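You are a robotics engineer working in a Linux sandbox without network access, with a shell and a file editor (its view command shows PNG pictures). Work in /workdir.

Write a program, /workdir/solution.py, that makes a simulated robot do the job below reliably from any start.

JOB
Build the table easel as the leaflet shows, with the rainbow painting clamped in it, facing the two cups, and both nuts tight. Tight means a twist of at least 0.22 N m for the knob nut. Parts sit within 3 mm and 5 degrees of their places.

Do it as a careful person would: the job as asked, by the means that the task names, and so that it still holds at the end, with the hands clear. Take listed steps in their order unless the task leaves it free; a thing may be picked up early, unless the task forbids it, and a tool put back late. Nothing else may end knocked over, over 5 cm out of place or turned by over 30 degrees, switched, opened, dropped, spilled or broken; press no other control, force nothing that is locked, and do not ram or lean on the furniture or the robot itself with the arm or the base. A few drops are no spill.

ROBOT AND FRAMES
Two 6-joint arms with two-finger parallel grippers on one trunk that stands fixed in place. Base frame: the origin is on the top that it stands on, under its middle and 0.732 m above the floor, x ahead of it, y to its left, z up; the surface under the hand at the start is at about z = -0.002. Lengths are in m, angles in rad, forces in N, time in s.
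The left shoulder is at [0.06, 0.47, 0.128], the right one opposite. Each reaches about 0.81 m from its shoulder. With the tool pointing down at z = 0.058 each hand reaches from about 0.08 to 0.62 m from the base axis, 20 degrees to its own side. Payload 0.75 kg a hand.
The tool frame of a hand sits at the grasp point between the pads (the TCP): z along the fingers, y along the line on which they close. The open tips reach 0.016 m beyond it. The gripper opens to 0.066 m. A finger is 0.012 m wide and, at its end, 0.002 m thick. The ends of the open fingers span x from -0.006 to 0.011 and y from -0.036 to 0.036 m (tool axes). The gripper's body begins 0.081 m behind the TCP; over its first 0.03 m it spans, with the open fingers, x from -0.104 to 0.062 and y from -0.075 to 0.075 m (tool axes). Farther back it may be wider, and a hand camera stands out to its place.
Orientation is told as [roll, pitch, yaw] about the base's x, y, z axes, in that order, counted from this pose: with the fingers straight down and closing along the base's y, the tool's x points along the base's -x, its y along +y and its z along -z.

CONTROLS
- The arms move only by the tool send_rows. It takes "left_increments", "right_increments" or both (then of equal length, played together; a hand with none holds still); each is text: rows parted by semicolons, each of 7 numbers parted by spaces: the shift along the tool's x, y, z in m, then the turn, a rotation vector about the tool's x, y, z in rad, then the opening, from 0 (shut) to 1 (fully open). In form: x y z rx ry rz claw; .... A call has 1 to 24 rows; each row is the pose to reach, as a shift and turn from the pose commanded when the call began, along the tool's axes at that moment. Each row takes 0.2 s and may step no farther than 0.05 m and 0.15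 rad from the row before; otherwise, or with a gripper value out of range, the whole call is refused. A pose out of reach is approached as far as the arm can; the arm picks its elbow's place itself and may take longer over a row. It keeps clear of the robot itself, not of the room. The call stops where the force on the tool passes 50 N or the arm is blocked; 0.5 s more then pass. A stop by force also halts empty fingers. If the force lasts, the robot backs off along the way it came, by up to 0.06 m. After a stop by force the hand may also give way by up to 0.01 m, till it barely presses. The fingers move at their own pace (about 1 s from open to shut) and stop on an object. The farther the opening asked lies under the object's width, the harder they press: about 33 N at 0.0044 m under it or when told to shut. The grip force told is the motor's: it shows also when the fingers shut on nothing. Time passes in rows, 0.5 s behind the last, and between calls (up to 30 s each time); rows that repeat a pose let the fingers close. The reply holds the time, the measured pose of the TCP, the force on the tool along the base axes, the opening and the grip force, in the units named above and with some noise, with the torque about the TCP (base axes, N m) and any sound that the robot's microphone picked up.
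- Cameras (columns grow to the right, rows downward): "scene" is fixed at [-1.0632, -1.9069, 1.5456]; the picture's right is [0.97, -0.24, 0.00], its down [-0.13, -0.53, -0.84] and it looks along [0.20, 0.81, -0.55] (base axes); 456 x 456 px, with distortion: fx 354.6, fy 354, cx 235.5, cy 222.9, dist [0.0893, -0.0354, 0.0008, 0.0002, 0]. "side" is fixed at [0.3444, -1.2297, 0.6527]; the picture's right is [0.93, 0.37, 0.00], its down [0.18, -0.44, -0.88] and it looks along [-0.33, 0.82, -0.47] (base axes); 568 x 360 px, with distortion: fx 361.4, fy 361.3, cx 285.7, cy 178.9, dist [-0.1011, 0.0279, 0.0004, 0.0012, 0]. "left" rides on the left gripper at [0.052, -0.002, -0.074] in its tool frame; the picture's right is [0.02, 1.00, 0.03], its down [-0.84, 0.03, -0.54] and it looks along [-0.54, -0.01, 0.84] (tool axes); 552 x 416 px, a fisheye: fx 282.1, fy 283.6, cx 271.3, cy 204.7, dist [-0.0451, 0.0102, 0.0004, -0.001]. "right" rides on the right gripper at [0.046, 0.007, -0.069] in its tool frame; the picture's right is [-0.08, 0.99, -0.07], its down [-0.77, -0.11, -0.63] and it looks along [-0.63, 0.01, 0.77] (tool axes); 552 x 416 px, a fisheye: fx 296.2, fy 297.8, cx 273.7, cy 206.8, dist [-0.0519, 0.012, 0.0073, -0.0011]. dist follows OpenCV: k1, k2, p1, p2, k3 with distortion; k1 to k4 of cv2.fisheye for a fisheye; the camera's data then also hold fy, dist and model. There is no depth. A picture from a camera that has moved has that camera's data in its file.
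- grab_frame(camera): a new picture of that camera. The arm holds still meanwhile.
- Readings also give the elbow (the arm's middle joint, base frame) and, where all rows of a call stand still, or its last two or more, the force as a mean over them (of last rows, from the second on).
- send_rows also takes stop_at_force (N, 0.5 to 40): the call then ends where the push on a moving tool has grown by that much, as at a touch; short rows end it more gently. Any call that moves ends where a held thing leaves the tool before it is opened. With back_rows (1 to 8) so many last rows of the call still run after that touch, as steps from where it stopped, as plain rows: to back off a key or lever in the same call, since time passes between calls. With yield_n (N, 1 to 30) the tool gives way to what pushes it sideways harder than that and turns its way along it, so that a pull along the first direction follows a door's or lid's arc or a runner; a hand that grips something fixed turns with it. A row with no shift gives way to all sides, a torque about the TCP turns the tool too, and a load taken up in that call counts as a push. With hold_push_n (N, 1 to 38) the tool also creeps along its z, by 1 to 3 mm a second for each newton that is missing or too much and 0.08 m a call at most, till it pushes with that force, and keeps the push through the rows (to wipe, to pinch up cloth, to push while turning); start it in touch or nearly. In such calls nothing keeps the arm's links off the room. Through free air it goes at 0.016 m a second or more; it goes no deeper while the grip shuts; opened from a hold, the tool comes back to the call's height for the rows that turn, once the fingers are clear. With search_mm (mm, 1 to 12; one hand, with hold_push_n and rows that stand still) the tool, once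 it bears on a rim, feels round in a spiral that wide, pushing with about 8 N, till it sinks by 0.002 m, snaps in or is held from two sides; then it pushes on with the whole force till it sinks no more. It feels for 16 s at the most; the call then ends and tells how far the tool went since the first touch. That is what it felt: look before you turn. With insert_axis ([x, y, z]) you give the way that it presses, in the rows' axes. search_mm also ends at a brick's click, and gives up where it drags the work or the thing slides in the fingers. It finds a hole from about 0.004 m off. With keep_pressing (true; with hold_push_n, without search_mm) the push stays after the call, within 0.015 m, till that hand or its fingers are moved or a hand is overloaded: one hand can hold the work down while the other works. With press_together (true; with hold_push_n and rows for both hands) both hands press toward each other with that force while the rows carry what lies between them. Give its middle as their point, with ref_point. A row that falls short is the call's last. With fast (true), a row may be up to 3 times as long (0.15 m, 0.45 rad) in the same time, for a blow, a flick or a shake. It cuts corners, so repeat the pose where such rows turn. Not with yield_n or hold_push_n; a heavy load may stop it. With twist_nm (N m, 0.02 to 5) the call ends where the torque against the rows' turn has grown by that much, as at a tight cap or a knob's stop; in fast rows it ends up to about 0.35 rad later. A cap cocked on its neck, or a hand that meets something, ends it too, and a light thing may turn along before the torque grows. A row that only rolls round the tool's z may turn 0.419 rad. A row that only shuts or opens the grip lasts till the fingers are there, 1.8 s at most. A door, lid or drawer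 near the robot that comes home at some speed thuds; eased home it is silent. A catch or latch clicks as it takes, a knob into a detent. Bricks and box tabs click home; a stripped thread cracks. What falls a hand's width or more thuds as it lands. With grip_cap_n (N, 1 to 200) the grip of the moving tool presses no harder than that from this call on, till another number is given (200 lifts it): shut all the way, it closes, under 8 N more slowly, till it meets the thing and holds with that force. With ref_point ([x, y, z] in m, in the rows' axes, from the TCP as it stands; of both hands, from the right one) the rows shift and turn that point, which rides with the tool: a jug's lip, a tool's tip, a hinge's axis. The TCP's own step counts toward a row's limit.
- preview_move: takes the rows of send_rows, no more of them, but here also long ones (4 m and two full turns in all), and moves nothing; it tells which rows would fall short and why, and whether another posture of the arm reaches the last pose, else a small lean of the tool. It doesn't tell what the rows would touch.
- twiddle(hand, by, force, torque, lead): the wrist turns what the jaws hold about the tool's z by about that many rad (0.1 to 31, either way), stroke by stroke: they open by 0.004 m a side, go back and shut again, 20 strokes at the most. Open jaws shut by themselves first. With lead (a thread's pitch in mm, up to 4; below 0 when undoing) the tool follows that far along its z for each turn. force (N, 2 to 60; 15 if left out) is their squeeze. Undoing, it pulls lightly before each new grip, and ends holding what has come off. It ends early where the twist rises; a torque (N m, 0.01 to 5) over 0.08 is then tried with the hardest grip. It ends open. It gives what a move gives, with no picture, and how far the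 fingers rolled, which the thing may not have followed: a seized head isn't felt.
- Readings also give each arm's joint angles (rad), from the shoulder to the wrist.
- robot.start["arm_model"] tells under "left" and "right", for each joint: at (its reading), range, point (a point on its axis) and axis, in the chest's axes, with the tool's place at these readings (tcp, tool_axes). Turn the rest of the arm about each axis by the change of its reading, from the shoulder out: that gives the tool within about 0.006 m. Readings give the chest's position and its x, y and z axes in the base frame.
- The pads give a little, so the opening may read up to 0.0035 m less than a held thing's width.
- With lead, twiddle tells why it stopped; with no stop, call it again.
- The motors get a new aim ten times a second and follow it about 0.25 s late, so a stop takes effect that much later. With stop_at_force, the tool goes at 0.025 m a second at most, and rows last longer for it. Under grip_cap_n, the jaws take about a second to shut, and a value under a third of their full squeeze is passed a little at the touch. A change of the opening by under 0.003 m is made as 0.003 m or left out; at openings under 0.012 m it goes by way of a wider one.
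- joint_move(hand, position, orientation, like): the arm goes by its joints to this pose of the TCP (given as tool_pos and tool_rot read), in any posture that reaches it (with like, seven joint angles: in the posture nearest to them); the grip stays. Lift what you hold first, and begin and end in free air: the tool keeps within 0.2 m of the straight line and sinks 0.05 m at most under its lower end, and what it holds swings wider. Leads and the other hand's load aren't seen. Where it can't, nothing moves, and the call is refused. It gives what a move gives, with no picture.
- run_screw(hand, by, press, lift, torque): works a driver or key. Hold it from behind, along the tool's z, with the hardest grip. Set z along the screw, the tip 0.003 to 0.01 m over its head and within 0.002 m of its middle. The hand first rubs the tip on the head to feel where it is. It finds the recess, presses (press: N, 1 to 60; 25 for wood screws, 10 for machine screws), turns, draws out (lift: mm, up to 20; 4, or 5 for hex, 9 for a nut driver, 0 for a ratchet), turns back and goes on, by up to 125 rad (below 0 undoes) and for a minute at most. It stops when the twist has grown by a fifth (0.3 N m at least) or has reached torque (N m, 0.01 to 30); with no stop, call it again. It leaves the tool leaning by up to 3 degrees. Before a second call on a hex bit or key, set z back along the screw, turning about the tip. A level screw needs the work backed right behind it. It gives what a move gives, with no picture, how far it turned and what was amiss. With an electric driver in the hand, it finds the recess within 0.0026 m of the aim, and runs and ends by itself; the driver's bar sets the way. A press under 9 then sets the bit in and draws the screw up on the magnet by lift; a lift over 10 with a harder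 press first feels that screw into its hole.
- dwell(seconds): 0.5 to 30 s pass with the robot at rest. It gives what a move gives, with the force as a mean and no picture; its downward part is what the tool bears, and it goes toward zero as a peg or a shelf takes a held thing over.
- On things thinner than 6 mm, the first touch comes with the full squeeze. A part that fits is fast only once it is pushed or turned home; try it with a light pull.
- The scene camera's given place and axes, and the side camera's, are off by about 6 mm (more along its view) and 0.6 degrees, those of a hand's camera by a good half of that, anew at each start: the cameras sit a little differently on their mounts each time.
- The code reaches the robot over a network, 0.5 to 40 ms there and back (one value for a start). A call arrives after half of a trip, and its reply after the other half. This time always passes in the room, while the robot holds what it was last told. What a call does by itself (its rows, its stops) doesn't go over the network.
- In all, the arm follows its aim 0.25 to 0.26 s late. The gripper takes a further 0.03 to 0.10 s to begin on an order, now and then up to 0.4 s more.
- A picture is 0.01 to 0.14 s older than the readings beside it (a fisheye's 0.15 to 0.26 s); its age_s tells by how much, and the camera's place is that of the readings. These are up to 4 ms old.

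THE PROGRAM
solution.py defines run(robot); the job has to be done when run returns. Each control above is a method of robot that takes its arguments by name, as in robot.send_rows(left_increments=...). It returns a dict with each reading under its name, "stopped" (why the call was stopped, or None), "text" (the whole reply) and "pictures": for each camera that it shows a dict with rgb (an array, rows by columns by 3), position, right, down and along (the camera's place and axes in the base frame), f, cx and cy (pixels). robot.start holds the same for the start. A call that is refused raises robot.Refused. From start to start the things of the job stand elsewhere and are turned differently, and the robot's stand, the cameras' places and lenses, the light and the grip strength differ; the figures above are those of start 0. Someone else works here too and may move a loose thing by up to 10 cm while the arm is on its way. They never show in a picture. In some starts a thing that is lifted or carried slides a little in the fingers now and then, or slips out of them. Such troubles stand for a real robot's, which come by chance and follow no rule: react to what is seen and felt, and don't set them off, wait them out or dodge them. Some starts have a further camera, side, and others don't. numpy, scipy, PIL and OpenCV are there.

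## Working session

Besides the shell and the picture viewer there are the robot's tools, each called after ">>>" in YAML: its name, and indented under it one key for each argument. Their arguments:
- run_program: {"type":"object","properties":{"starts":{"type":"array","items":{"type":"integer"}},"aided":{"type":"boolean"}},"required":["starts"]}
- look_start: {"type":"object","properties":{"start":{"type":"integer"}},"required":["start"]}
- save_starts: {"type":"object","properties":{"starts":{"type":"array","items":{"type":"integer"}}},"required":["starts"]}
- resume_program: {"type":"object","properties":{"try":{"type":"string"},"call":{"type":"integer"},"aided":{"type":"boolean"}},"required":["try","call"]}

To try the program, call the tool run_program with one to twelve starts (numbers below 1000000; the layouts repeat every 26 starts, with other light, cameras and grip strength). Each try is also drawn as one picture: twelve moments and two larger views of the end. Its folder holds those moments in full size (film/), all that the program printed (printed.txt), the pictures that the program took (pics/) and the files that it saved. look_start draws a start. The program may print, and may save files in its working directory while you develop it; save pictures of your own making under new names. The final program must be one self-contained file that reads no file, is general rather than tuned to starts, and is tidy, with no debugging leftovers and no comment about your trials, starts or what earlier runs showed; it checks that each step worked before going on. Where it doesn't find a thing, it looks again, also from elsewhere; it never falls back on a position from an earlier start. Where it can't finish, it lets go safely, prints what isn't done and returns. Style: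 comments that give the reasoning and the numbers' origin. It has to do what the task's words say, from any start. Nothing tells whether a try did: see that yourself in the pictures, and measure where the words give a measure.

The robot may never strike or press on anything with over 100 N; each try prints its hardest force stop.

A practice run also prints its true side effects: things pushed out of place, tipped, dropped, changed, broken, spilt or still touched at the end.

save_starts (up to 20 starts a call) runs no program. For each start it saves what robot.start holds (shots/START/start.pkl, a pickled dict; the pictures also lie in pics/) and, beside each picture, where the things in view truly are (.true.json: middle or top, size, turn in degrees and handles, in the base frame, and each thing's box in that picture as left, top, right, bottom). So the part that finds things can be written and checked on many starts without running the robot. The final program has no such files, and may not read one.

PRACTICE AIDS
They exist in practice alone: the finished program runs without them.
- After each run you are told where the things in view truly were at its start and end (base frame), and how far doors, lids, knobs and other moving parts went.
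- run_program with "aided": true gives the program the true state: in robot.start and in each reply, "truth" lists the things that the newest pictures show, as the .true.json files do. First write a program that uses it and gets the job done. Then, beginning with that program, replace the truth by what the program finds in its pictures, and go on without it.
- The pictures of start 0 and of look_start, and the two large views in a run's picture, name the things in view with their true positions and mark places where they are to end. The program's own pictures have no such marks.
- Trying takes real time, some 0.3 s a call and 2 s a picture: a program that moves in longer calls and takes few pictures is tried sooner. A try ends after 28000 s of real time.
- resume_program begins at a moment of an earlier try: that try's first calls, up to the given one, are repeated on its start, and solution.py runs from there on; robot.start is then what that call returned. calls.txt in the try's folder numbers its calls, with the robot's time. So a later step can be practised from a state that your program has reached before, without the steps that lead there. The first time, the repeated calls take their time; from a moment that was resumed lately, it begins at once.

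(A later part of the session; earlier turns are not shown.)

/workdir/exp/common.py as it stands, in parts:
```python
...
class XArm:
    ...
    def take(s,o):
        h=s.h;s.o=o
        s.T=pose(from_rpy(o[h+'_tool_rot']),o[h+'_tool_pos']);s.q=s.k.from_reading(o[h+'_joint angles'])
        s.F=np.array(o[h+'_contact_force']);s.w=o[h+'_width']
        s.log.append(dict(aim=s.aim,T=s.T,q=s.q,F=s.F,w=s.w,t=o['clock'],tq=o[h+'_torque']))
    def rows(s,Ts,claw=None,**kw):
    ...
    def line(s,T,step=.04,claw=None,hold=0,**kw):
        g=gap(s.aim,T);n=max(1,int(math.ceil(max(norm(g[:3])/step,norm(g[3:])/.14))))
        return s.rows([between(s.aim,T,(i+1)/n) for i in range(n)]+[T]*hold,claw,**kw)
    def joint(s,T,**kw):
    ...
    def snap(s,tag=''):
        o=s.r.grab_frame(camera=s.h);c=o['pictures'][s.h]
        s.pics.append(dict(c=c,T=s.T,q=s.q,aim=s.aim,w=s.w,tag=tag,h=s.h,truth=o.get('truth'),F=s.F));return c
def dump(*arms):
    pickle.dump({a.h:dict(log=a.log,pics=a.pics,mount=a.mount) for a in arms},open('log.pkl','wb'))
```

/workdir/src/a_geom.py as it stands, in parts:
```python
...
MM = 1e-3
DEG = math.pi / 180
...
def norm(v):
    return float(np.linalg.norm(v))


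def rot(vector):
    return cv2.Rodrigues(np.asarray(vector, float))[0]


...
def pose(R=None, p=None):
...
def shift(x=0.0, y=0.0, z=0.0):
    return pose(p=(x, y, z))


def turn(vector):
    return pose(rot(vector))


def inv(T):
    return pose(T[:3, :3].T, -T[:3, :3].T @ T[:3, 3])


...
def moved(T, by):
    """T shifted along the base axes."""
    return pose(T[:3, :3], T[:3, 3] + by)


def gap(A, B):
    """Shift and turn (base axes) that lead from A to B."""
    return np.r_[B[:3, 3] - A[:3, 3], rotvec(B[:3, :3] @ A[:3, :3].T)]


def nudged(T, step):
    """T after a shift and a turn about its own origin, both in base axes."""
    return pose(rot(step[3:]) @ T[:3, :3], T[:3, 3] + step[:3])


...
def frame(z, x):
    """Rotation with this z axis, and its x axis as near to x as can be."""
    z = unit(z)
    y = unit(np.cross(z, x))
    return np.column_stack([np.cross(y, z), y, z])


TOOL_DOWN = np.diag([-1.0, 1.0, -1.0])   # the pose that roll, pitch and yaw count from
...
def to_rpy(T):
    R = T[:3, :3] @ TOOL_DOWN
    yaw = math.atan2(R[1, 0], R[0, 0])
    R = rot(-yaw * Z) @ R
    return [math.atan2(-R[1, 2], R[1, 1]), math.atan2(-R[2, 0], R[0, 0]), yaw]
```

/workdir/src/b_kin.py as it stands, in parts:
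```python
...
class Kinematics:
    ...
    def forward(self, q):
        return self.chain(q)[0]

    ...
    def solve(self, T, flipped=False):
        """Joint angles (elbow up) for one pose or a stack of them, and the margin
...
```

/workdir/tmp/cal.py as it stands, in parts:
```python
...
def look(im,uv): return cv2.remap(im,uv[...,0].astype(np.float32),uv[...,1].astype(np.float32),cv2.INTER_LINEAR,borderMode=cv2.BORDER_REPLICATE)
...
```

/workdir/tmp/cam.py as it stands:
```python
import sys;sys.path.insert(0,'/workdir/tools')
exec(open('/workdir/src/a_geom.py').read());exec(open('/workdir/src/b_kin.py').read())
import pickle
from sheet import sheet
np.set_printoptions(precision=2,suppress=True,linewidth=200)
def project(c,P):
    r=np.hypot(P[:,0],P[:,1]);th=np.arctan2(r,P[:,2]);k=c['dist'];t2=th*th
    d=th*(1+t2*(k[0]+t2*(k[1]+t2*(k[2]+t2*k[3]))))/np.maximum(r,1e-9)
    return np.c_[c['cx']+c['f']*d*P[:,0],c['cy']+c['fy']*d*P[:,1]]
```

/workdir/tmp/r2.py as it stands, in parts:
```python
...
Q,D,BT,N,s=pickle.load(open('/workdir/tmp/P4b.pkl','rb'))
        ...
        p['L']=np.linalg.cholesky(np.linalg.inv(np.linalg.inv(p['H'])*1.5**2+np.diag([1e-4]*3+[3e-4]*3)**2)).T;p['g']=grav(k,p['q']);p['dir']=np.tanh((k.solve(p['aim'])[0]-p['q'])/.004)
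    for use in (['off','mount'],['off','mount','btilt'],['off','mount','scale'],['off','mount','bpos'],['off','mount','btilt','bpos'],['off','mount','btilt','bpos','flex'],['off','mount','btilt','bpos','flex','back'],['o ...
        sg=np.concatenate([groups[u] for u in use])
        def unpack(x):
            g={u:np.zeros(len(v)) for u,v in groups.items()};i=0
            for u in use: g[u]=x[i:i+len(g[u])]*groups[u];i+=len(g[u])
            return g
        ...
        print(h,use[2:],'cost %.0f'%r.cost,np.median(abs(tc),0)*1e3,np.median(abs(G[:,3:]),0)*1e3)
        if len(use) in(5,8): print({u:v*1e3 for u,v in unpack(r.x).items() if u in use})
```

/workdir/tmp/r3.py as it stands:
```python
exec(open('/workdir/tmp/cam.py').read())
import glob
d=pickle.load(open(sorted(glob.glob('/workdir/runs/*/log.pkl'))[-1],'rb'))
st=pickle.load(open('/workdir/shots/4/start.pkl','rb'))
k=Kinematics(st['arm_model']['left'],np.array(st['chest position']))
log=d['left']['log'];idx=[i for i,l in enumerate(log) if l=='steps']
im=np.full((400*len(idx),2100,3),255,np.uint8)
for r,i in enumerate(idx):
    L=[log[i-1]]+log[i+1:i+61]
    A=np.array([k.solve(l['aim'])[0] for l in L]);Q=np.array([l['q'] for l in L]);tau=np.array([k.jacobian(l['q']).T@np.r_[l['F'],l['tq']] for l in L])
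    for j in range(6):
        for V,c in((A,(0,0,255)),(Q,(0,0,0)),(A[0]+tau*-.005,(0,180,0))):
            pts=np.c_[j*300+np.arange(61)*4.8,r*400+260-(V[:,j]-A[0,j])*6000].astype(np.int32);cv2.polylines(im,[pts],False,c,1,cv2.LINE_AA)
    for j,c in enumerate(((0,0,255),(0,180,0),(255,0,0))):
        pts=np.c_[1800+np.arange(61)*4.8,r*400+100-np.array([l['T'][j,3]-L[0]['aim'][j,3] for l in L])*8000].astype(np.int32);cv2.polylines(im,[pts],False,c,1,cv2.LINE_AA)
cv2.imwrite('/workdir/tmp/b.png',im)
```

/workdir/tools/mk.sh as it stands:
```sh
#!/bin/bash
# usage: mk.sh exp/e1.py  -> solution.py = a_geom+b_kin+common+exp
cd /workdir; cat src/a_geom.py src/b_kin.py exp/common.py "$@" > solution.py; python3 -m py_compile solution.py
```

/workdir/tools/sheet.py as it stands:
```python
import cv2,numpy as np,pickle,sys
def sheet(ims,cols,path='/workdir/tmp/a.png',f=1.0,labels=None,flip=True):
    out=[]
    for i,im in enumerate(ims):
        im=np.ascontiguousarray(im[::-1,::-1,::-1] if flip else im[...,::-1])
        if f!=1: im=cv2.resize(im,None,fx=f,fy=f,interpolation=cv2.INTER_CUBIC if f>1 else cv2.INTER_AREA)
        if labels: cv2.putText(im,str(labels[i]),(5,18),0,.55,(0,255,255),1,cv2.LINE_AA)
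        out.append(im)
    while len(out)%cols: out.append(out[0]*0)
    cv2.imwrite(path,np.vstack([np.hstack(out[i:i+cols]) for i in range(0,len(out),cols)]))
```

View /workdir/tmp/b.png

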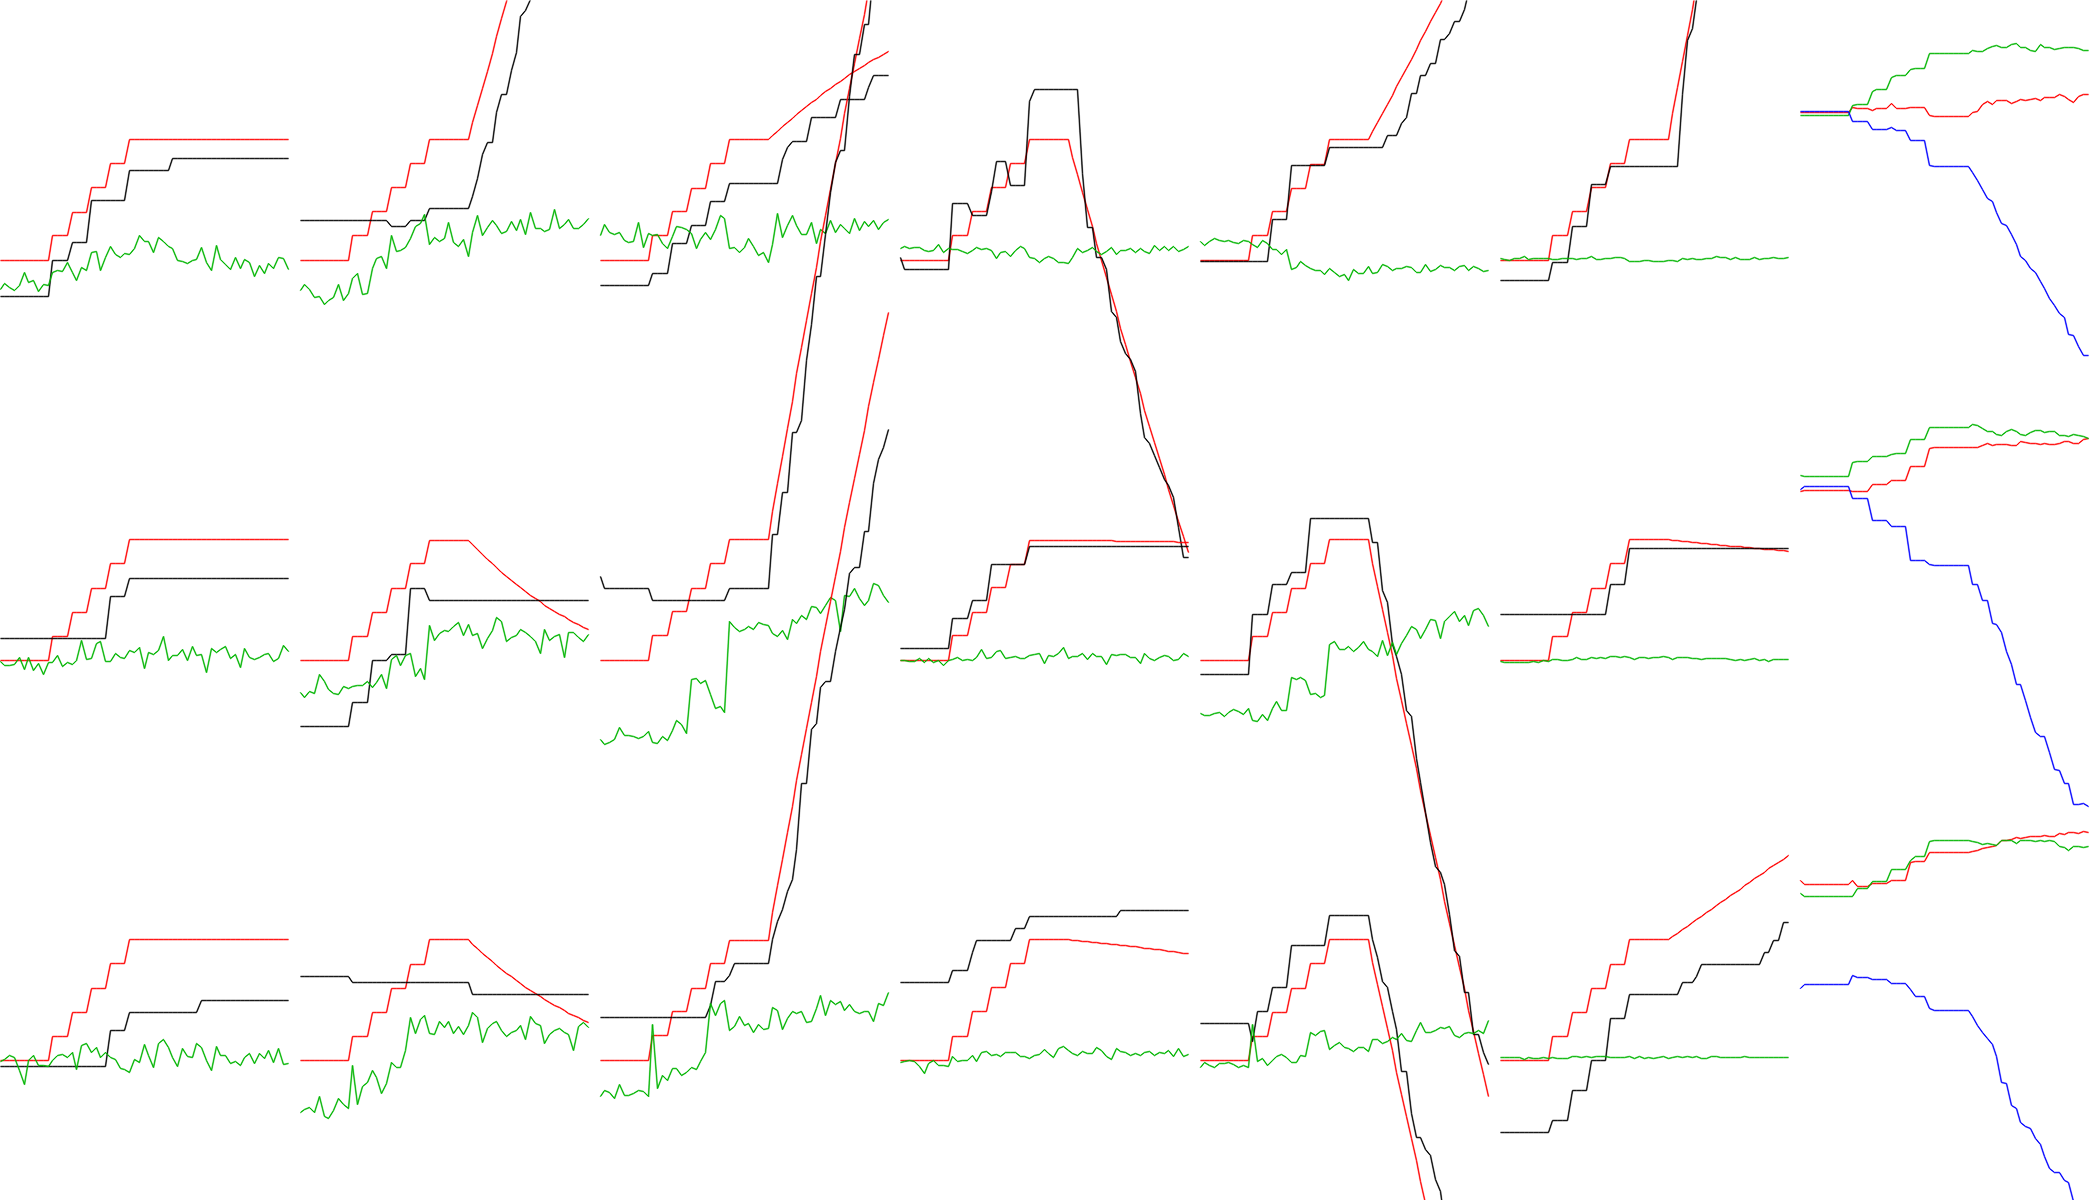

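```bash
cd /workdir && cat > tmp/r4.py <<'EOF'
exec(open('/workdir/tmp/r2.py').read().replace("for use in (['off','mount'],","CAL=globals().setdefault('CAL',{})\n    for use in [['off','mount','btilt','bpos']] or (['off','mount'],").replace("        if len(use) in(5,8)","        CAL[h]=unpack(r.x);CAL[h]['m']=nudged(m,CAL[h]['mount'])\n        if 1"))
pickle.dump((CAL,BT,N,s),open('/workdir/tmp/cal4.pkl','wb'))
for n,T in zip(N,BT): print(n,T[:3,3]*1e3,T[:3,0],T[:3,2])
open('/workdir/exp/cal4.py','w').write('from numpy import array\nCAL=%r\nBT=%r\nBN=%r\nS=%r\n'%({h:{k:v.tolist() for k,v in c.items()} for h,c in CAL.items()},[T.tolist() for T in BT],N,float(s)))
EOF
python3 tmp/r4.py
cat > exp/phys.py <<'EOF'

np.set_printoptions(precision=1,suppress=True,linewidth=200)
def part(n,i=0): return np.array([T for T,m in zip(BT,BN) if m==n][i])
def sh(x=0,y=0,z=0): return shift(x*S*MM,y*S*MM,z*S*MM)
class CArm(XArm):
    def __init__(s,robot,h):
        XArm.__init__(s,robot,h);c={k:np.array(v) for k,v in CAL[h].items()};s.off=c['off']
        s.B=shift(*s.k.shoulder+c['bpos'])@turn(np.r_[c['btilt'],0])@shift(*-s.k.shoulder)
    def true(s): return s.B@s.k.forward(s.k.solve(s.T)[0]+s.off)
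    def cmd(s,T):
        q,m=s.k.solve(inv(s.B)@T)
        if m<0: raise Exception('unreachable %s %s'%(m,q))
        return s.k.forward(q-s.off)
    def jto(s,T,**kw): return s.joint(s.cmd(T),**kw)
    def lto(s,T,**kw): return s.line(s.cmd(T),**kw)
    def by(s,d,step=.01,**kw):
        T=s.true();g=gap(s.cmd(T),s.cmd(moved(T,d)));return s.line(nudged(s.aim,g),step=step,**kw)
    def servo(s,T,ref=(0,0,0),tol=.0004,n=15,w=(1,1,.4)):
        F=shift(*ref)
        for i in range(n):
            A=s.true();e=gap(A@F,T@F)
            if norm(e[:3]*w)<tol and norm(e[3:])<.015: break
            if norm(e[3:])<.008: e[3:]=0
            e[:3]*=max(1,.0007/norm(e[:3]))
            s.line(nudged(s.aim,gap(s.cmd(A),s.cmd(nudged(A@F,e)@inv(F)))),step=.005)
        print('  servo',i,gap(s.true()@F,T@F)*1e3)
    def descend(s,T,ref,depth,d=-Z,step=.001,lagmax=.006,verbose=True):
        F=shift(*ref);p0=(T@F)[:3,3];sent=0;z0=((s.true()@F)[:3,3]-p0)@d;best=0
        while True:
            A=s.true();e=p0-(A@F)[:3,3];went=-e@d
            if verbose: print('   ',round(went*1e3,1),(e+went*d)*1e3,s.F)
            if went>=depth or sent-(went-z0)>lagmax: print('  went',went*1e3,s.F);return went
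            s.by(d*step+.6*(e+went*d));sent+=step
    def tell(s,*names):
        s.snap()
        for t in s.pics[-1]['truth']:
            if t['name'] in names: print('  T',t['name'],t['centre'],t['yaw'],t['tilt'],t['foot_top_z'],{k:v for k,v in t.items() if k not in('name','centre','size','yaw','tilt','foot_top_z','box')} or '')
    def pick(s,G,claw,up=.08,**kw):
        s.jto(moved(G,Z*up),claw=claw);s.lto(moved(G,Z*.02));s.servo(moved(G,Z*.02),tol=.001);s.by(-Z*.02);s.servo(G,tol=.0007);s.rows([s.aim],claw=0,**kw);print('  grip',s.w,s.o[s.h+'_grasp_force']);return s.true()
EOF
cat > exp/e6.py <<'EOF'
def run(robot):
    L,R=CArm(robot,'left'),CArm(robot,'right')
    try:
        B=part('easel base');U=part('upright',1)
        seat=B@sh(62,0,36)
        R.jto(R.look(seat[:3,3],[.5,.6,-.5],.14,.85))
        foot=-U[:3,2];a=15*DEG
        G=pose(frame(-Z*math.cos(a)+foot*math.sin(a),foot),(U@sh(0,0,105))[:3,3]+Z*.005)
        g=inv(L.pick(G,.55))@U;L.by(Z*.16,step=.03)
        if (seat@inv(g))[1,2]>0: seat=seat@turn(Z*math.pi)
        T=seat@inv(g);ref=g[:3,3]
        L.jto(moved(T,Z*.06));L.lto(moved(T,Z*.008));R.tell('upright','easel base')
        for dx,dy in((.0025,0),(0,.0025),(.0015,0),(0,.0015),(0,0),(-.001,0),(0,-.001)):
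            H=moved(T,[dx,dy,0]);L.servo(moved(H,Z*.003),ref);R.snap()
            went=L.descend(H,ref,.005);R.tell('upright','easel base')
            if went>.004: break
            L.by(Z*.012)
        else: return
        L.descend(H,ref,.05,step=.002,lagmax=.012);R.tell('upright','easel base');print(L.o['text'])
        L.by(Z*.008);L.rows([L.aim],claw=.7);L.by(-L.T[:3,2]*.06);R.tell('upright','easel base')
        R.jto(R.look(seat[:3,3]+Z*.12,[.4,.8,-.1],.25,1.1));R.tell('upright','easel base')
    finally: dump(L,R)
EOF
tools/mk.sh exp/cal4.py exp/phys.py exp/e6.py
```

```text
left ['btilt', 'bpos'] cost 110 [0.22 0.25 0.54] [1.47 2.36 1.29]
{'off': array([ 19.19,   6.25, -10.95, -63.22,   3.23, -28.52]), 'btilt': array([-4.1 , -0.54]), 'bpos': array([-2.31,  4.1 ,  0.96]), 'mount': array([-0.63,  0.31,  0.17,  2.2 , -1.25, -0.25])}
right ['btilt', 'bpos'] cost 81 [0.09 0.17 0.13] [1.43 0.96 1.69]
{'off': array([  23.66,   -1.9 ,   -5.39,  -75.74,   -8.58, -103.23]), 'btilt': array([-4.24,  5.1 ]), 'bpos': array([-2.75,  3.16,  0.17]), 'mount': array([-0.88, -0.38,  0.05, -3.55, -1.82,  0.21])}
easel base [395.18  22.76  -3.8 ] [-0.01 -1.    0.  ] [-0.  0.  1.]
foot rail [  83.82 -159.17   -3.47] [-0.89 -0.46 -0.  ] [-0.  0.  1.]
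ledge [ 355.64 -208.35   -3.76] [-0.08 -1.    0.  ] [-0.  0.  1.]
clamp bar [ 436.9  -197.19    8.87] [ 0.04 -1.    0.  ] [-0.  0.  1.]
head rail [ 293.93 -391.98   -3.53] [-0.98 -0.19  0.  ] [0. 0. 1.]
steel cup [ 493.06 -345.14   -3.67] [ 0.81  0.59 -0.  ] [ 0. -0.  1.]
steel cup [ 173.79 -269.12   -3.75] [-1.    0.07 -0.  ] [-0. -0.  1.]
knob nut [108.05  -3.84  -3.27] [ 0.72 -0.69  0.  ] [0. 0. 1.]
knob nut [227.04  34.3   -3.36] [ 0.94 -0.34  0.  ] [-0.  0.  1.]
upright [254.77 452.19  23.84] [0.01 0.   1.  ] [ 0.14 -0.99  0.  ]
upright [319.52 464.74  23.7 ] [-0.01  0.    1.  ] [ 0.16 -0.99  0.  ]
ledge peg [136.36 352.89  11.48] [-0.03 -0.01  1.  ] [0.65 0.76 0.02]
ledge peg [111.73 322.9   12.16] [-0. -0.  1.] [-0.61 -0.79 -0.01]
```

>>> run_program:
  starts: [4]
  aided: true

```text
start 4: the program crashed; ended at 0 s after 0 calls; force stops 0; side effects: none; picture: runs/011_start4/film.png
truly, at the start (base frame, m): easel base middle [0.373, 0.023, 0.015], turned -90.0 degrees; upright middle [0.274, 0.32, 0.024], turned 9.0 degrees; upright middle [0.341, 0.333, 0.024], turned 21.0 degrees; ledge peg middle [0.151, 0.37, 0.012], turned -39.0 degrees; ledge peg middle [0.098, 0.305, 0.012], turned 140.0 degrees; foot rail middle [0.084, -0.159, 0.005], turned -153.0 degrees; ledge middle [0.342, -0.207, 0.013], turned -94.0 degrees; rainbow painting middle [0.525, 0.28, 0.058], turned 106.0 degrees; clamp bar middle [0.423, -0.198, 0.01], turned -88.0 degrees; head rail middle [0.294, -0.392, 0.003], turned -169.0 degrees; steel cup middle [0.493, -0.345, 0.012], turned 36.0 degrees; steel cup middle [0.174, -0.269, 0.012], turned 176.0 degrees; knob nut middle [0.108, -0.004, 0.004], turned -44.0 degrees; knob nut middle [0.227,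 0.034, 0.004], turned -20.0 degrees; clamp rest middle [0.454, -0.203, 0.002], turned -81.0 degrees; leaflet middle [0.599, -0.035, 0.126], turned -84.0 degrees
truly, at the end (base frame, m): easel base middle [0.373, 0.023, 0.015], turned -90.0 degrees; upright middle [0.274, 0.32, 0.024], turned 9.0 degrees; upright middle [0.341, 0.333, 0.024], turned 21.0 degrees; ledge peg middle [0.151, 0.37, 0.012], turned -39.0 degrees; ledge peg middle [0.098, 0.305, 0.012], turned 140.0 degrees; foot rail middle [0.084, -0.159, 0.005], turned -153.0 degrees; ledge middle [0.342, -0.207, 0.013], turned -94.0 degrees; rainbow painting middle [0.525, 0.28, 0.058], turned 106.0 degrees; clamp bar middle [0.423, -0.198, 0.01], turned -88.0 degrees; head rail middle [0.294, -0.392, 0.003], turned -169.0 degrees; steel cup middle [0.493, -0.345, 0.012], turned 36.0 degrees; steel cup middle [0.174, -0.269, 0.012], turned 176.0 degrees; knob nut middle [0.108, -0.004, 0.004], turned -44.0 degrees; knob nut middle [0.227, 0.034, 0.004], turned -20.0 degrees; clamp rest middle [0.454, -0.203, 0.002], turned -81.0 degrees; leaflet middle [0.599, -0.035, 0.126], turned -84.0 degrees
Traceback (most recent call last):
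  File "solution.py", line 292, in run
    R.jto(R.look(seat[:3,3],[.5,.6,-.5],.14,.85))
    ~~~~~^^^^^^^^^^^^^^^^^^^^^^^^^^^^^^^^^^^^^^^^
  File "solution.py", line 261, in jto
    def jto(s,T,**kw): return s.joint(s.cmd(T),**kw)
                                      ~~~~~^^^
  File "solution.py", line 259, in cmd
    if m<0: raise Exception('unreachable %s %s'%(m,q))
            ^^^^^^^^^^^^^^^^^^^^^^^^^^^^^^^^^^^^^^^^^^
Exception: unreachable -0.06761139196953492 [ 0.9  0.2  2.2 -3.1  0.3  3.1]
```

```bash
cd /workdir && python3 - <<'EOF'
s=open('exp/phys.py').read()
s=s.replace("""        s.B=shift""","""        sol=s.k.solve
        s.k.solve=lambda T:min((sol(T,f) for f in(0,1)),key=lambda r:(r[1]<0)*100+norm(r[0]-s.q))
        s.B=shift""")
open('exp/phys.py','w').write(s)
EOF
tools/mk.sh exp/cal4.py exp/phys.py exp/e6.py
```

```text
(no output)
```

>>> run_program:
  starts: [4]
  aided: true

```text
start 4: the program ran to its end; ended at 153 s after 207 calls; force stops 0; side effects: ea post1 is still touched; picture: runs/012_start4/film.png
truly, at the start (base frame, m): easel base middle [0.373, 0.023, 0.015], turned -90.0 degrees; upright middle [0.274, 0.32, 0.024], turned 9.0 degrees; upright middle [0.341, 0.333, 0.024], turned 21.0 degrees; ledge peg middle [0.151, 0.37, 0.012], turned -39.0 degrees; ledge peg middle [0.098, 0.305, 0.012], turned 140.0 degrees; foot rail middle [0.084, -0.159, 0.005], turned -153.0 degrees; ledge middle [0.342, -0.207, 0.013], turned -94.0 degrees; rainbow painting middle [0.525, 0.28, 0.058], turned 106.0 degrees; clamp bar middle [0.423, -0.198, 0.01], turned -88.0 degrees; head rail middle [0.294, -0.392, 0.003], turned -169.0 degrees; steel cup middle [0.493, -0.345, 0.012], turned 36.0 degrees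; steel cup middle [0.174, -0.269, 0.012], turned 176.0 degrees; knob nut middle [0.108, -0.004, 0.004], turned -44.0 degrees; knob nut middle [0.227, 0.034, 0.004], turned -20.0 degrees; clamp rest middle [0.454, -0.203, 0.002], turned -81.0 degrees; leaflet middle [0.599, -0.035, 0.126], turned -84.0 degrees
truly, at the end (base frame, m): easel base middle [0.372, 0.024, 0.015], turned -91.0 degrees; upright middle [0.274, 0.32, 0.024], turned 11.0 degrees; upright middle [0.394, -0.041, 0.175], turned -91.0 degrees; ledge peg middle [0.151, 0.37, 0.012], turned -39.0 degrees; ledge peg middle [0.098, 0.305, 0.012], turned 140.0 degrees; foot rail middle [0.084, -0.159, 0.005], turned -153.0 degrees; ledge middle [0.342, -0.207, 0.013], turned -94.0 degrees; rainbow painting middle [0.525, 0.28, 0.058], turned 106.0 degrees; clamp bar middle [0.423, -0.198, 0.01], turned -88.0 degrees; head rail middle [0.294, -0.392, 0.003], turned -169.0 degrees; steel cup middle [0.493, -0.345, 0.012], turned 36.0 degrees; steel cup middle [0.174, -0.269, 0.012], turned 176.0 degrees; knob nut middle [0.108, -0.004, 0.004], turned -44.0 degrees; knob nut middle [0.227, 0.034, 0.004], turned -20.0 degrees; clamp rest middle [0.454, -0.203, 0.002], turned -81.0 degrees; leaflet middle [0.599, -0.035, 0.126], turned -84.0 degrees
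asel base [0.373, 0.023, 0.015] -90.0 0 [-0.004, 0.034] 
  T upright [0.274, 0.32, 0.024] 11.0 90 [0.013, 0.034] 
  T upright [0.393, -0.041, 0.166] -90.0 1 [0.033, 0.3] 
  servo 14 [ 0.7 -0.7  0.5 -3.1 -5.2 -1.1]
    -2.5 [ 0.7 -0.7  0. ] [-1.1  0.3 -2.9]
    -4.3 [-1.  -0.3  0. ] [-3.5  2.4 -3.1]
    -4.3 [-1.  -0.3  0. ] [-1.7  1.6 -1. ]
    -4.8 [-1.5  0.1  0. ] [-0.2 -0.1 -1.8]
    -5.4 [-2.3  0.4  0. ] [ 2.4 -3.1 -1.3]
  went -5.4103371346709 [ 2.4 -3.1 -1.3]
  T easel base [0.373, 0.023, 0.015] -90.0 0 [-0.004, 0.034] 
  T upright [0.274, 0.32, 0.024] 11.0 90 [0.013, 0.034] 
  T upright [0.396, -0.04, 0.171] -91.0 1 [0.038, 0.305] 
  servo 14 [-0.4  0.7 -0.7  1.4  1.4 -0.1]
    -3.7 [-0.4  0.7  0. ] [ 3.9 -4.2 -3.3]
    -3.7 [-0.7  0.8  0. ] [ 3.8 -3.5 -3. ]
    -4.0 [-1.   1.1  0. ] [ 3.9 -3.7 -2. ]
    -2.7 [-1.   0.8  0. ] [ 5.5 -7.1 -3.9]
    -1.7 [-0.6 -0.   0. ] [ 6.2 -7.5 -2.6]
    -1.2 [-0.5 -0.4  0. ] [ 5.5 -5.7 -2.3]
    -1.3 [-0.6 -0.1  0. ] [ 4.9 -5.7 -2.7]
    -1.4 [-0.7 -0.2  0. ] [ 4.8 -5.5 -1.7]
    -1.0 [-0.4 -0.2  0. ] [ 4.9 -4.7 -1.5]
    -1.0 [-0.5  0.1  0. ] [ 5.4 -5.   0. ]
  went -1.0218327171588604 [ 5.4 -5.   0. ]
  T easel base [0.373, 0.023, 0.015] -90.0 0 [-0.004, 0.034] 
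  T upright [0.274, 0.32, 0.024] 11.0 90 [0.013, 0.034] 
  T upright [0.393, -0.04, 0.167] -90.0 2 [0.033, 0.301] 
  servo 14 [-0.4  0.3  1.5 -1.5 -1.8 -0.8]
    -1.5 [-0.4  0.3  0. ] [ 3.  -4.1 -0.2]
    -1.1 [-0.6 -0.1  0. ] [ 3.7 -3.7 -0.2]
    -1.1 [-0.9  0.   0. ] [ 2.8 -2.   0.3]
    -1.1 [-1.   0.1  0. ] [ 2.7 -2.2  1.9]
    -1.1 [-1.2  0.3  0. ] [ 2.1 -2.2  1.6]
    -1.0 [-1.3  0.3  0. ] [ 3.6 -2.4  3.1]
    1.8 [-0.5 -0.6  0. ] [ 1.9 -2.5  1.1]
    2.1 [-0.5 -0.6  0. ] [-0.2 -0.7  1. ]
    2.1 [-0.6 -0.7  0. ] [-0.1 -0.2  1.4]
    2.0 [-0.6 -0.3  0. ] [ 0.8 -1.   1.7]
    2.1 [-0.6 -0.4  0. ] [-0.1 -0.5  2.8]
  went 2.0833900497265607 [-0.1 -0.5  2.8]
  T easel base [0.372, 0.024, 0.015] -91.0 0 [-0.004, 0.034] 
  T upright [0.274, 0.32, 0.024] 11.0 90 [0.013, 0.034] 
  T upright [0.393, -0.039, 0.164] -90.0 1 [0.03, 0.298] 
  servo 14 [ 2.2 -0.7  1.6 -4.   0.8  3.5]
    -1.4 [ 2.2 -0.7  0. ] [-0.2  0.6 -4.2]
    -3.8 [1.2 0.3 0. ] [-2.1  1.5 -4.1]
    -4.4 [0.8 0.8 0. ] [-2.9  2.6 -2.6]
    -4.5 [0.9 0.7 0. ] [-0.5  0.  -1.7]
  went -4.4834628505306675 [-0.5  0.  -1.7]
  T easel base [0.372, 0.024, 0.015] -91.0 0 [-0.004, 0.034] 
  T upright [0.274, 0.32, 0.024] 11.0 90 [0.013, 0.034] 
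  T upright [0.393, -0.043, 0.171] -91.0 1 [0.037, 0.304]
```

```bash
cd /workdir && grep -v "0.274, 0.32" runs/012_start4/printed.txt | head -60; cat > tools/view.py <<'EOF'
import sys,pickle,glob;sys.path.insert(0,'/workdir/tools')
from sheet import sheet
d=pickle.load(open(sorted(glob.glob('/workdir/runs/*/log.pkl'))[-1],'rb'))
P=d[sys.argv[1]]['pics'];I=eval(sys.argv[2]) if len(sys.argv)>2 else range(len(P));print(len(P))
sheet([P[i]['c']['rgb'] for i in I],int(sys.argv[3]) if len(sys.argv)>3 else 3,f=float(sys.argv[4]) if len(sys.argv)>4 else 1,labels=list(I))
EOF
python3 tools/view.py right "[0,1,9,12]" 2 1.5
```

```text
  servo 2 [-0.   0.7  1.4  2.  -3.1  3. ]
  servo 14 [ 0.4 -1.   1.2 -0.2 -2.4  5.4]
  grip 0.0137 32.9
  T easel base [0.373, 0.023, 0.015] -90.0 0 [-0.004, 0.034] 
  T upright [0.397, -0.04, 0.179] -90.0 0 [0.045, 0.313] 
  servo 14 [-0.3 -1.5  1.5 -6.3 -1.4 -2.4]
    -1.5 [-0.3 -1.5  0. ] [ 0.5  1.  -1.6]
    -1.5 [-0.2 -1.4  0. ] [-0.9  2.2  0.4]
    -1.5 [-0.2 -1.3  0. ] [-1.2  2.8  0.4]
    -1.4 [2. 1. 0.] [-3.9  5.  -0.5]
    -1.5 [2.5 1.3 0. ] [-4.8  5.   0.1]
    -1.0 [3.  1.6 0. ] [-5.9  5.5  0. ]
    -0.9 [3.  2.2 0. ] [-5.1  4.  -0.2]
    0.2 [2.2 1.2 0. ] [-5.7  3.7  0.9]
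    0.2 [2.1 1.3 0. ] [-4.8  3.   1.4]
  went 0.226634049517227 [-4.8  3.   1.4]
  T easel base [0.373, 0.023, 0.015] -90.0 0 [-0.004, 0.034] 
  T upright [0.395, -0.044, 0.166] -91.0 1 [0.032, 0.3] 
  servo 14 [ 1.4 -0.7 -0.2 -3.3 -6.2  0.7]
    -3.2 [ 1.4 -0.7  0. ] [-5.3  4.7 -0.6]
    -3.8 [ 0.8 -0.1  0. ] [-5.9  6.   0.4]
    -3.7 [ 1.2 -0.1  0. ] [-4.5  4.3  0.4]
    -1.8 [ 1. -0.  0.] [-5.1  4.7  0.4]
    -1.8 [0.6 0.6 0. ] [-4.7  4.9  0.9]
    -1.5 [0.7 1.  0. ] [-4.5  4.4  1.7]
    -1.5 [0.7 1.  0. ] [-4.6  4.7  2.6]
    -1.5 [0.8 1.8 0. ] [-4.4  5.6  3.2]
    -1.6 [1.1 2.2 0. ] [-2.8  4.1  3.1]
  went -1.6192578575321692 [-2.8  4.1  3.1]
  T easel base [0.373, 0.023, 0.015] -90.0 0 [-0.004, 0.034] 
  T upright [0.394, -0.041, 0.168] -91.0 0 [0.034, 0.301] 
  servo 14 [-2.2  0.9 -3.8  8.2 10.2  5.2]
    -6.8 [-2.2  0.9  0. ] [ 1.7 -2.9 -0.8]
    -3.0 [-1.4 -1.4  0. ] [ 4.1 -4.  -1.7]
    -3.1 [-1.8 -1.6  0. ] [ 4.3 -3.4 -0.3]
    -3.1 [-2.3 -1.4  0. ] [ 3.  -2.   0.1]
    -2.2 [-2.4 -1.7  0. ] [ 3.9 -3.2  0. ]
    -2.4 [-1.7 -0.7  0. ] [ 3.4 -2.6 -0.4]
    -2.4 [-0.8  0.4  0. ] [ 3.5 -3.   0.9]
    -0.8 [0.2 0.1 0. ] [ 3.3 -2.7  0.7]
    -0.7 [0.4 0.2 0. ] [ 4.6 -2.6  0.2]
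    -0.6 [0.5 0.6 0. ] [ 3.4 -1.5  0.6]
    -0.5 [0.2 0.4 0. ] [ 1.9 -1.1  0.4]
    -0.4 [0.2 0.6 0. ] [ 2.5 -2.8  1.6]
    -0.5 [0.5 0.7 0. ] [ 1.3 -2.1  1.1]
    -0.4 [1.4 1.2 0. ] [0.7 0.2 1.8]
  went -0.36710820167216995 [0.7 0.2 1.8]
  T easel base [0.373, 0.023, 0.015] -90.0 0 [-0.004, 0.034] 
  T upright [0.393, -0.041, 0.166] -90.0 1 [0.033, 0.3] 
  servo 14 [ 0.7 -0.7  0.5 -3.1 -5.2 -1.1]
    -2.5 [ 0.7 -0.7  0. ] [-1.1  0.3 -2.9]
    -4.3 [-1.  -0.3  0. ] [-3.5  2.4 -3.1]
    -4.3 [-1.  -0.3  0. ] [-1.7  1.6 -1. ]
    -4.8 [-1.5  0.1  0. ] [-0.2 -0.1 -1.8]
    -5.4 [-2.3  0.4  0. ] [ 2.4 -3.1 -1.3]
  went -5.4103371346709 [ 2.4 -3.1 -1.3]
  T easel base [0.373, 0.023, 0.015] -90.0 0 [-0.004, 0.034] 
  T upright [0.396, -0.04, 0.171] -91.0 1 [0.038, 0.305] 
  servo 14 [-0.4  0.7 -0.7  1.4  1.4 -0.1]
    -3.7 [-0.4  0.7  0. ] [ 3.9 -4.2 -3.3]
15
```

View /workdir/tmp/a.png

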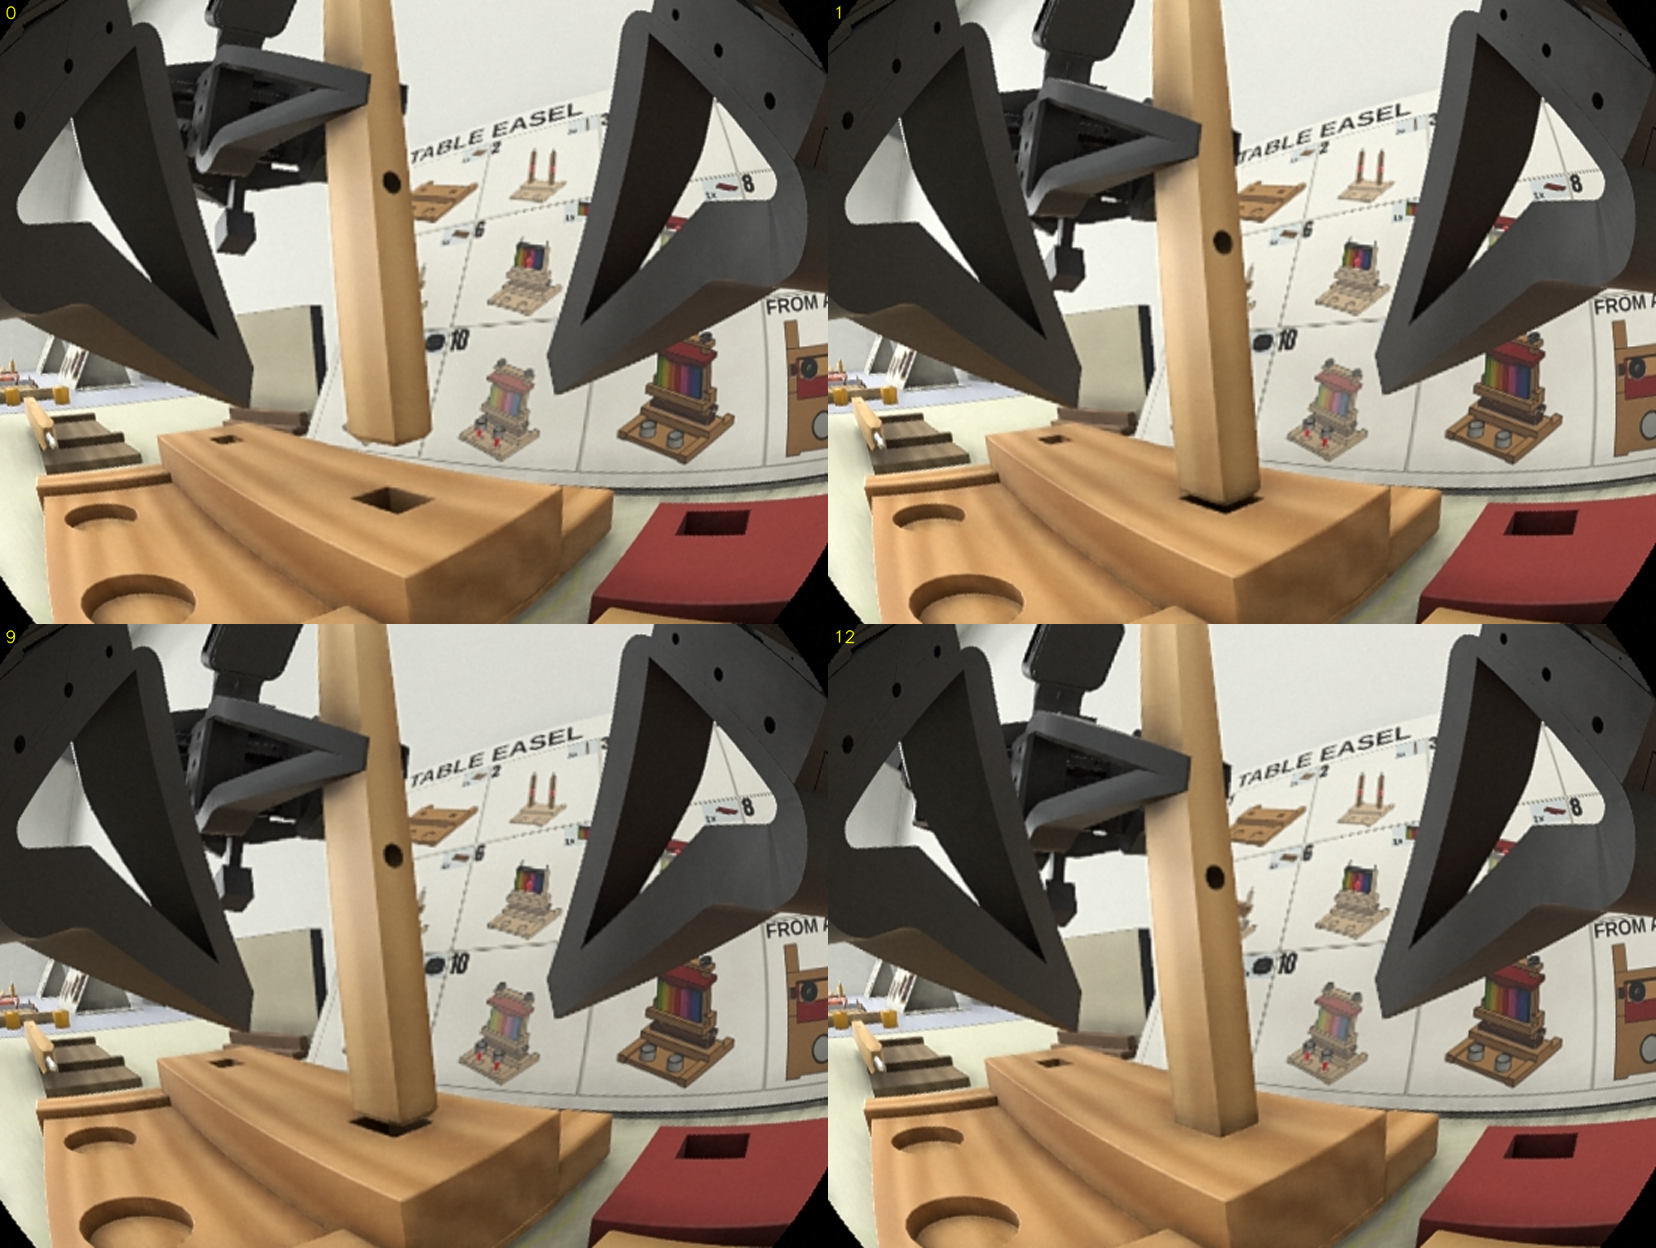

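```bash
cd /workdir && cat > exp/e5.py <<'EOF'

def run(robot):
    L,R=XArm(robot,'left'),XArm(robot,'right')
    try:
        R.joint(pose(TOOL_DOWN,[.3,-.3,.2]))
        L.joint(pose(rot(-.5*Z)@TOOL_DOWN,[.27,.06,.25]));L.line(moved(L.aim,-.005*Z))
        L.log.append('steps')
        for i in range(60): L.rows([moved(L.aim,-.0001*Z)])
        L.log.append('steps')
        for i in range(60): L.rows([L.k.forward(L.k.solve(L.aim)[0]+np.eye(6)[4]*-.0004)])
        L.log.append('steps')
        for i in range(60):
            L.aim=moved(L.aim,-.0001*Z);L.take(robot.joint_move(hand='left',position=L.aim[:3,3].tolist(),orientation=to_rpy(L.aim)))
    finally: dump(L,R)
EOF
tools/mk.sh exp/e5.py; sed -i 's/r\*400+260/r*400+200/' tmp/r3.py
```

```text
(no output)
```

>>> run_program:
  starts: [4]
  aided: true

```text
start 4: the program ran to its end; ended at 135 s after 183 calls; force stops 0; side effects: none; picture: runs/013_start4/film.png
truly, at the start (base frame, m): easel base middle [0.373, 0.023, 0.015], turned -90.0 degrees; upright middle [0.274, 0.32, 0.024], turned 9.0 degrees; upright middle [0.341, 0.333, 0.024], turned 21.0 degrees; ledge peg middle [0.151, 0.37, 0.012], turned -39.0 degrees; ledge peg middle [0.098, 0.305, 0.012], turned 140.0 degrees; foot rail middle [0.084, -0.159, 0.005], turned -153.0 degrees; ledge middle [0.342, -0.207, 0.013], turned -94.0 degrees; rainbow painting middle [0.525, 0.28, 0.058], turned 106.0 degrees; clamp bar middle [0.423, -0.198, 0.01], turned -88.0 degrees; head rail middle [0.294, -0.392, 0.003], turned -169.0 degrees; steel cup middle [0.493, -0.345, 0.012], turned 36.0 degrees; steel cup middle [0.174, -0.269, 0.012], turned 176.0 degrees; knob nut middle [0.108, -0.004, 0.004], turned -44.0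 degrees; knob nut middle [0.227, 0.034, 0.004], turned -20.0 degrees; clamp rest middle [0.454, -0.203, 0.002], turned -81.0 degrees; leaflet middle [0.599, -0.035, 0.126], turned -84.0 degrees
truly, at the end (base frame, m): easel base middle [0.373, 0.023, 0.015], turned -90.0 degrees; upright middle [0.274, 0.32, 0.024], turned 9.0 degrees; upright middle [0.341, 0.333, 0.024], turned 21.0 degrees; ledge peg middle [0.151, 0.37, 0.012], turned -39.0 degrees; ledge peg middle [0.098, 0.305, 0.012], turned 140.0 degrees; foot rail middle [0.084, -0.159, 0.005], turned -153.0 degrees; ledge middle [0.342, -0.207, 0.013], turned -94.0 degrees; rainbow painting middle [0.525, 0.28, 0.058], turned 106.0 degrees; clamp bar middle [0.423, -0.198, 0.01], turned -88.0 degrees; head rail middle [0.294, -0.392, 0.003], turned -169.0 degrees; steel cup middle [0.493, -0.345, 0.012], turned 36.0 degrees; steel cup middle [0.174, -0.269, 0.012], turned 176.0 degrees; knob nut middle [0.108, -0.004, 0.004], turned -44.0 degrees; knob nut middle [0.227, 0.034, 0.004], turned -20.0 degrees; clamp rest middle [0.454, -0.203, 0.002], turned -81.0 degrees; top block middle [0.278, -0.604, 0.006], turned -93.0 degrees
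```

```bash
cd /workdir && python3 tmp/r3.py
```

```text
(no output)
```

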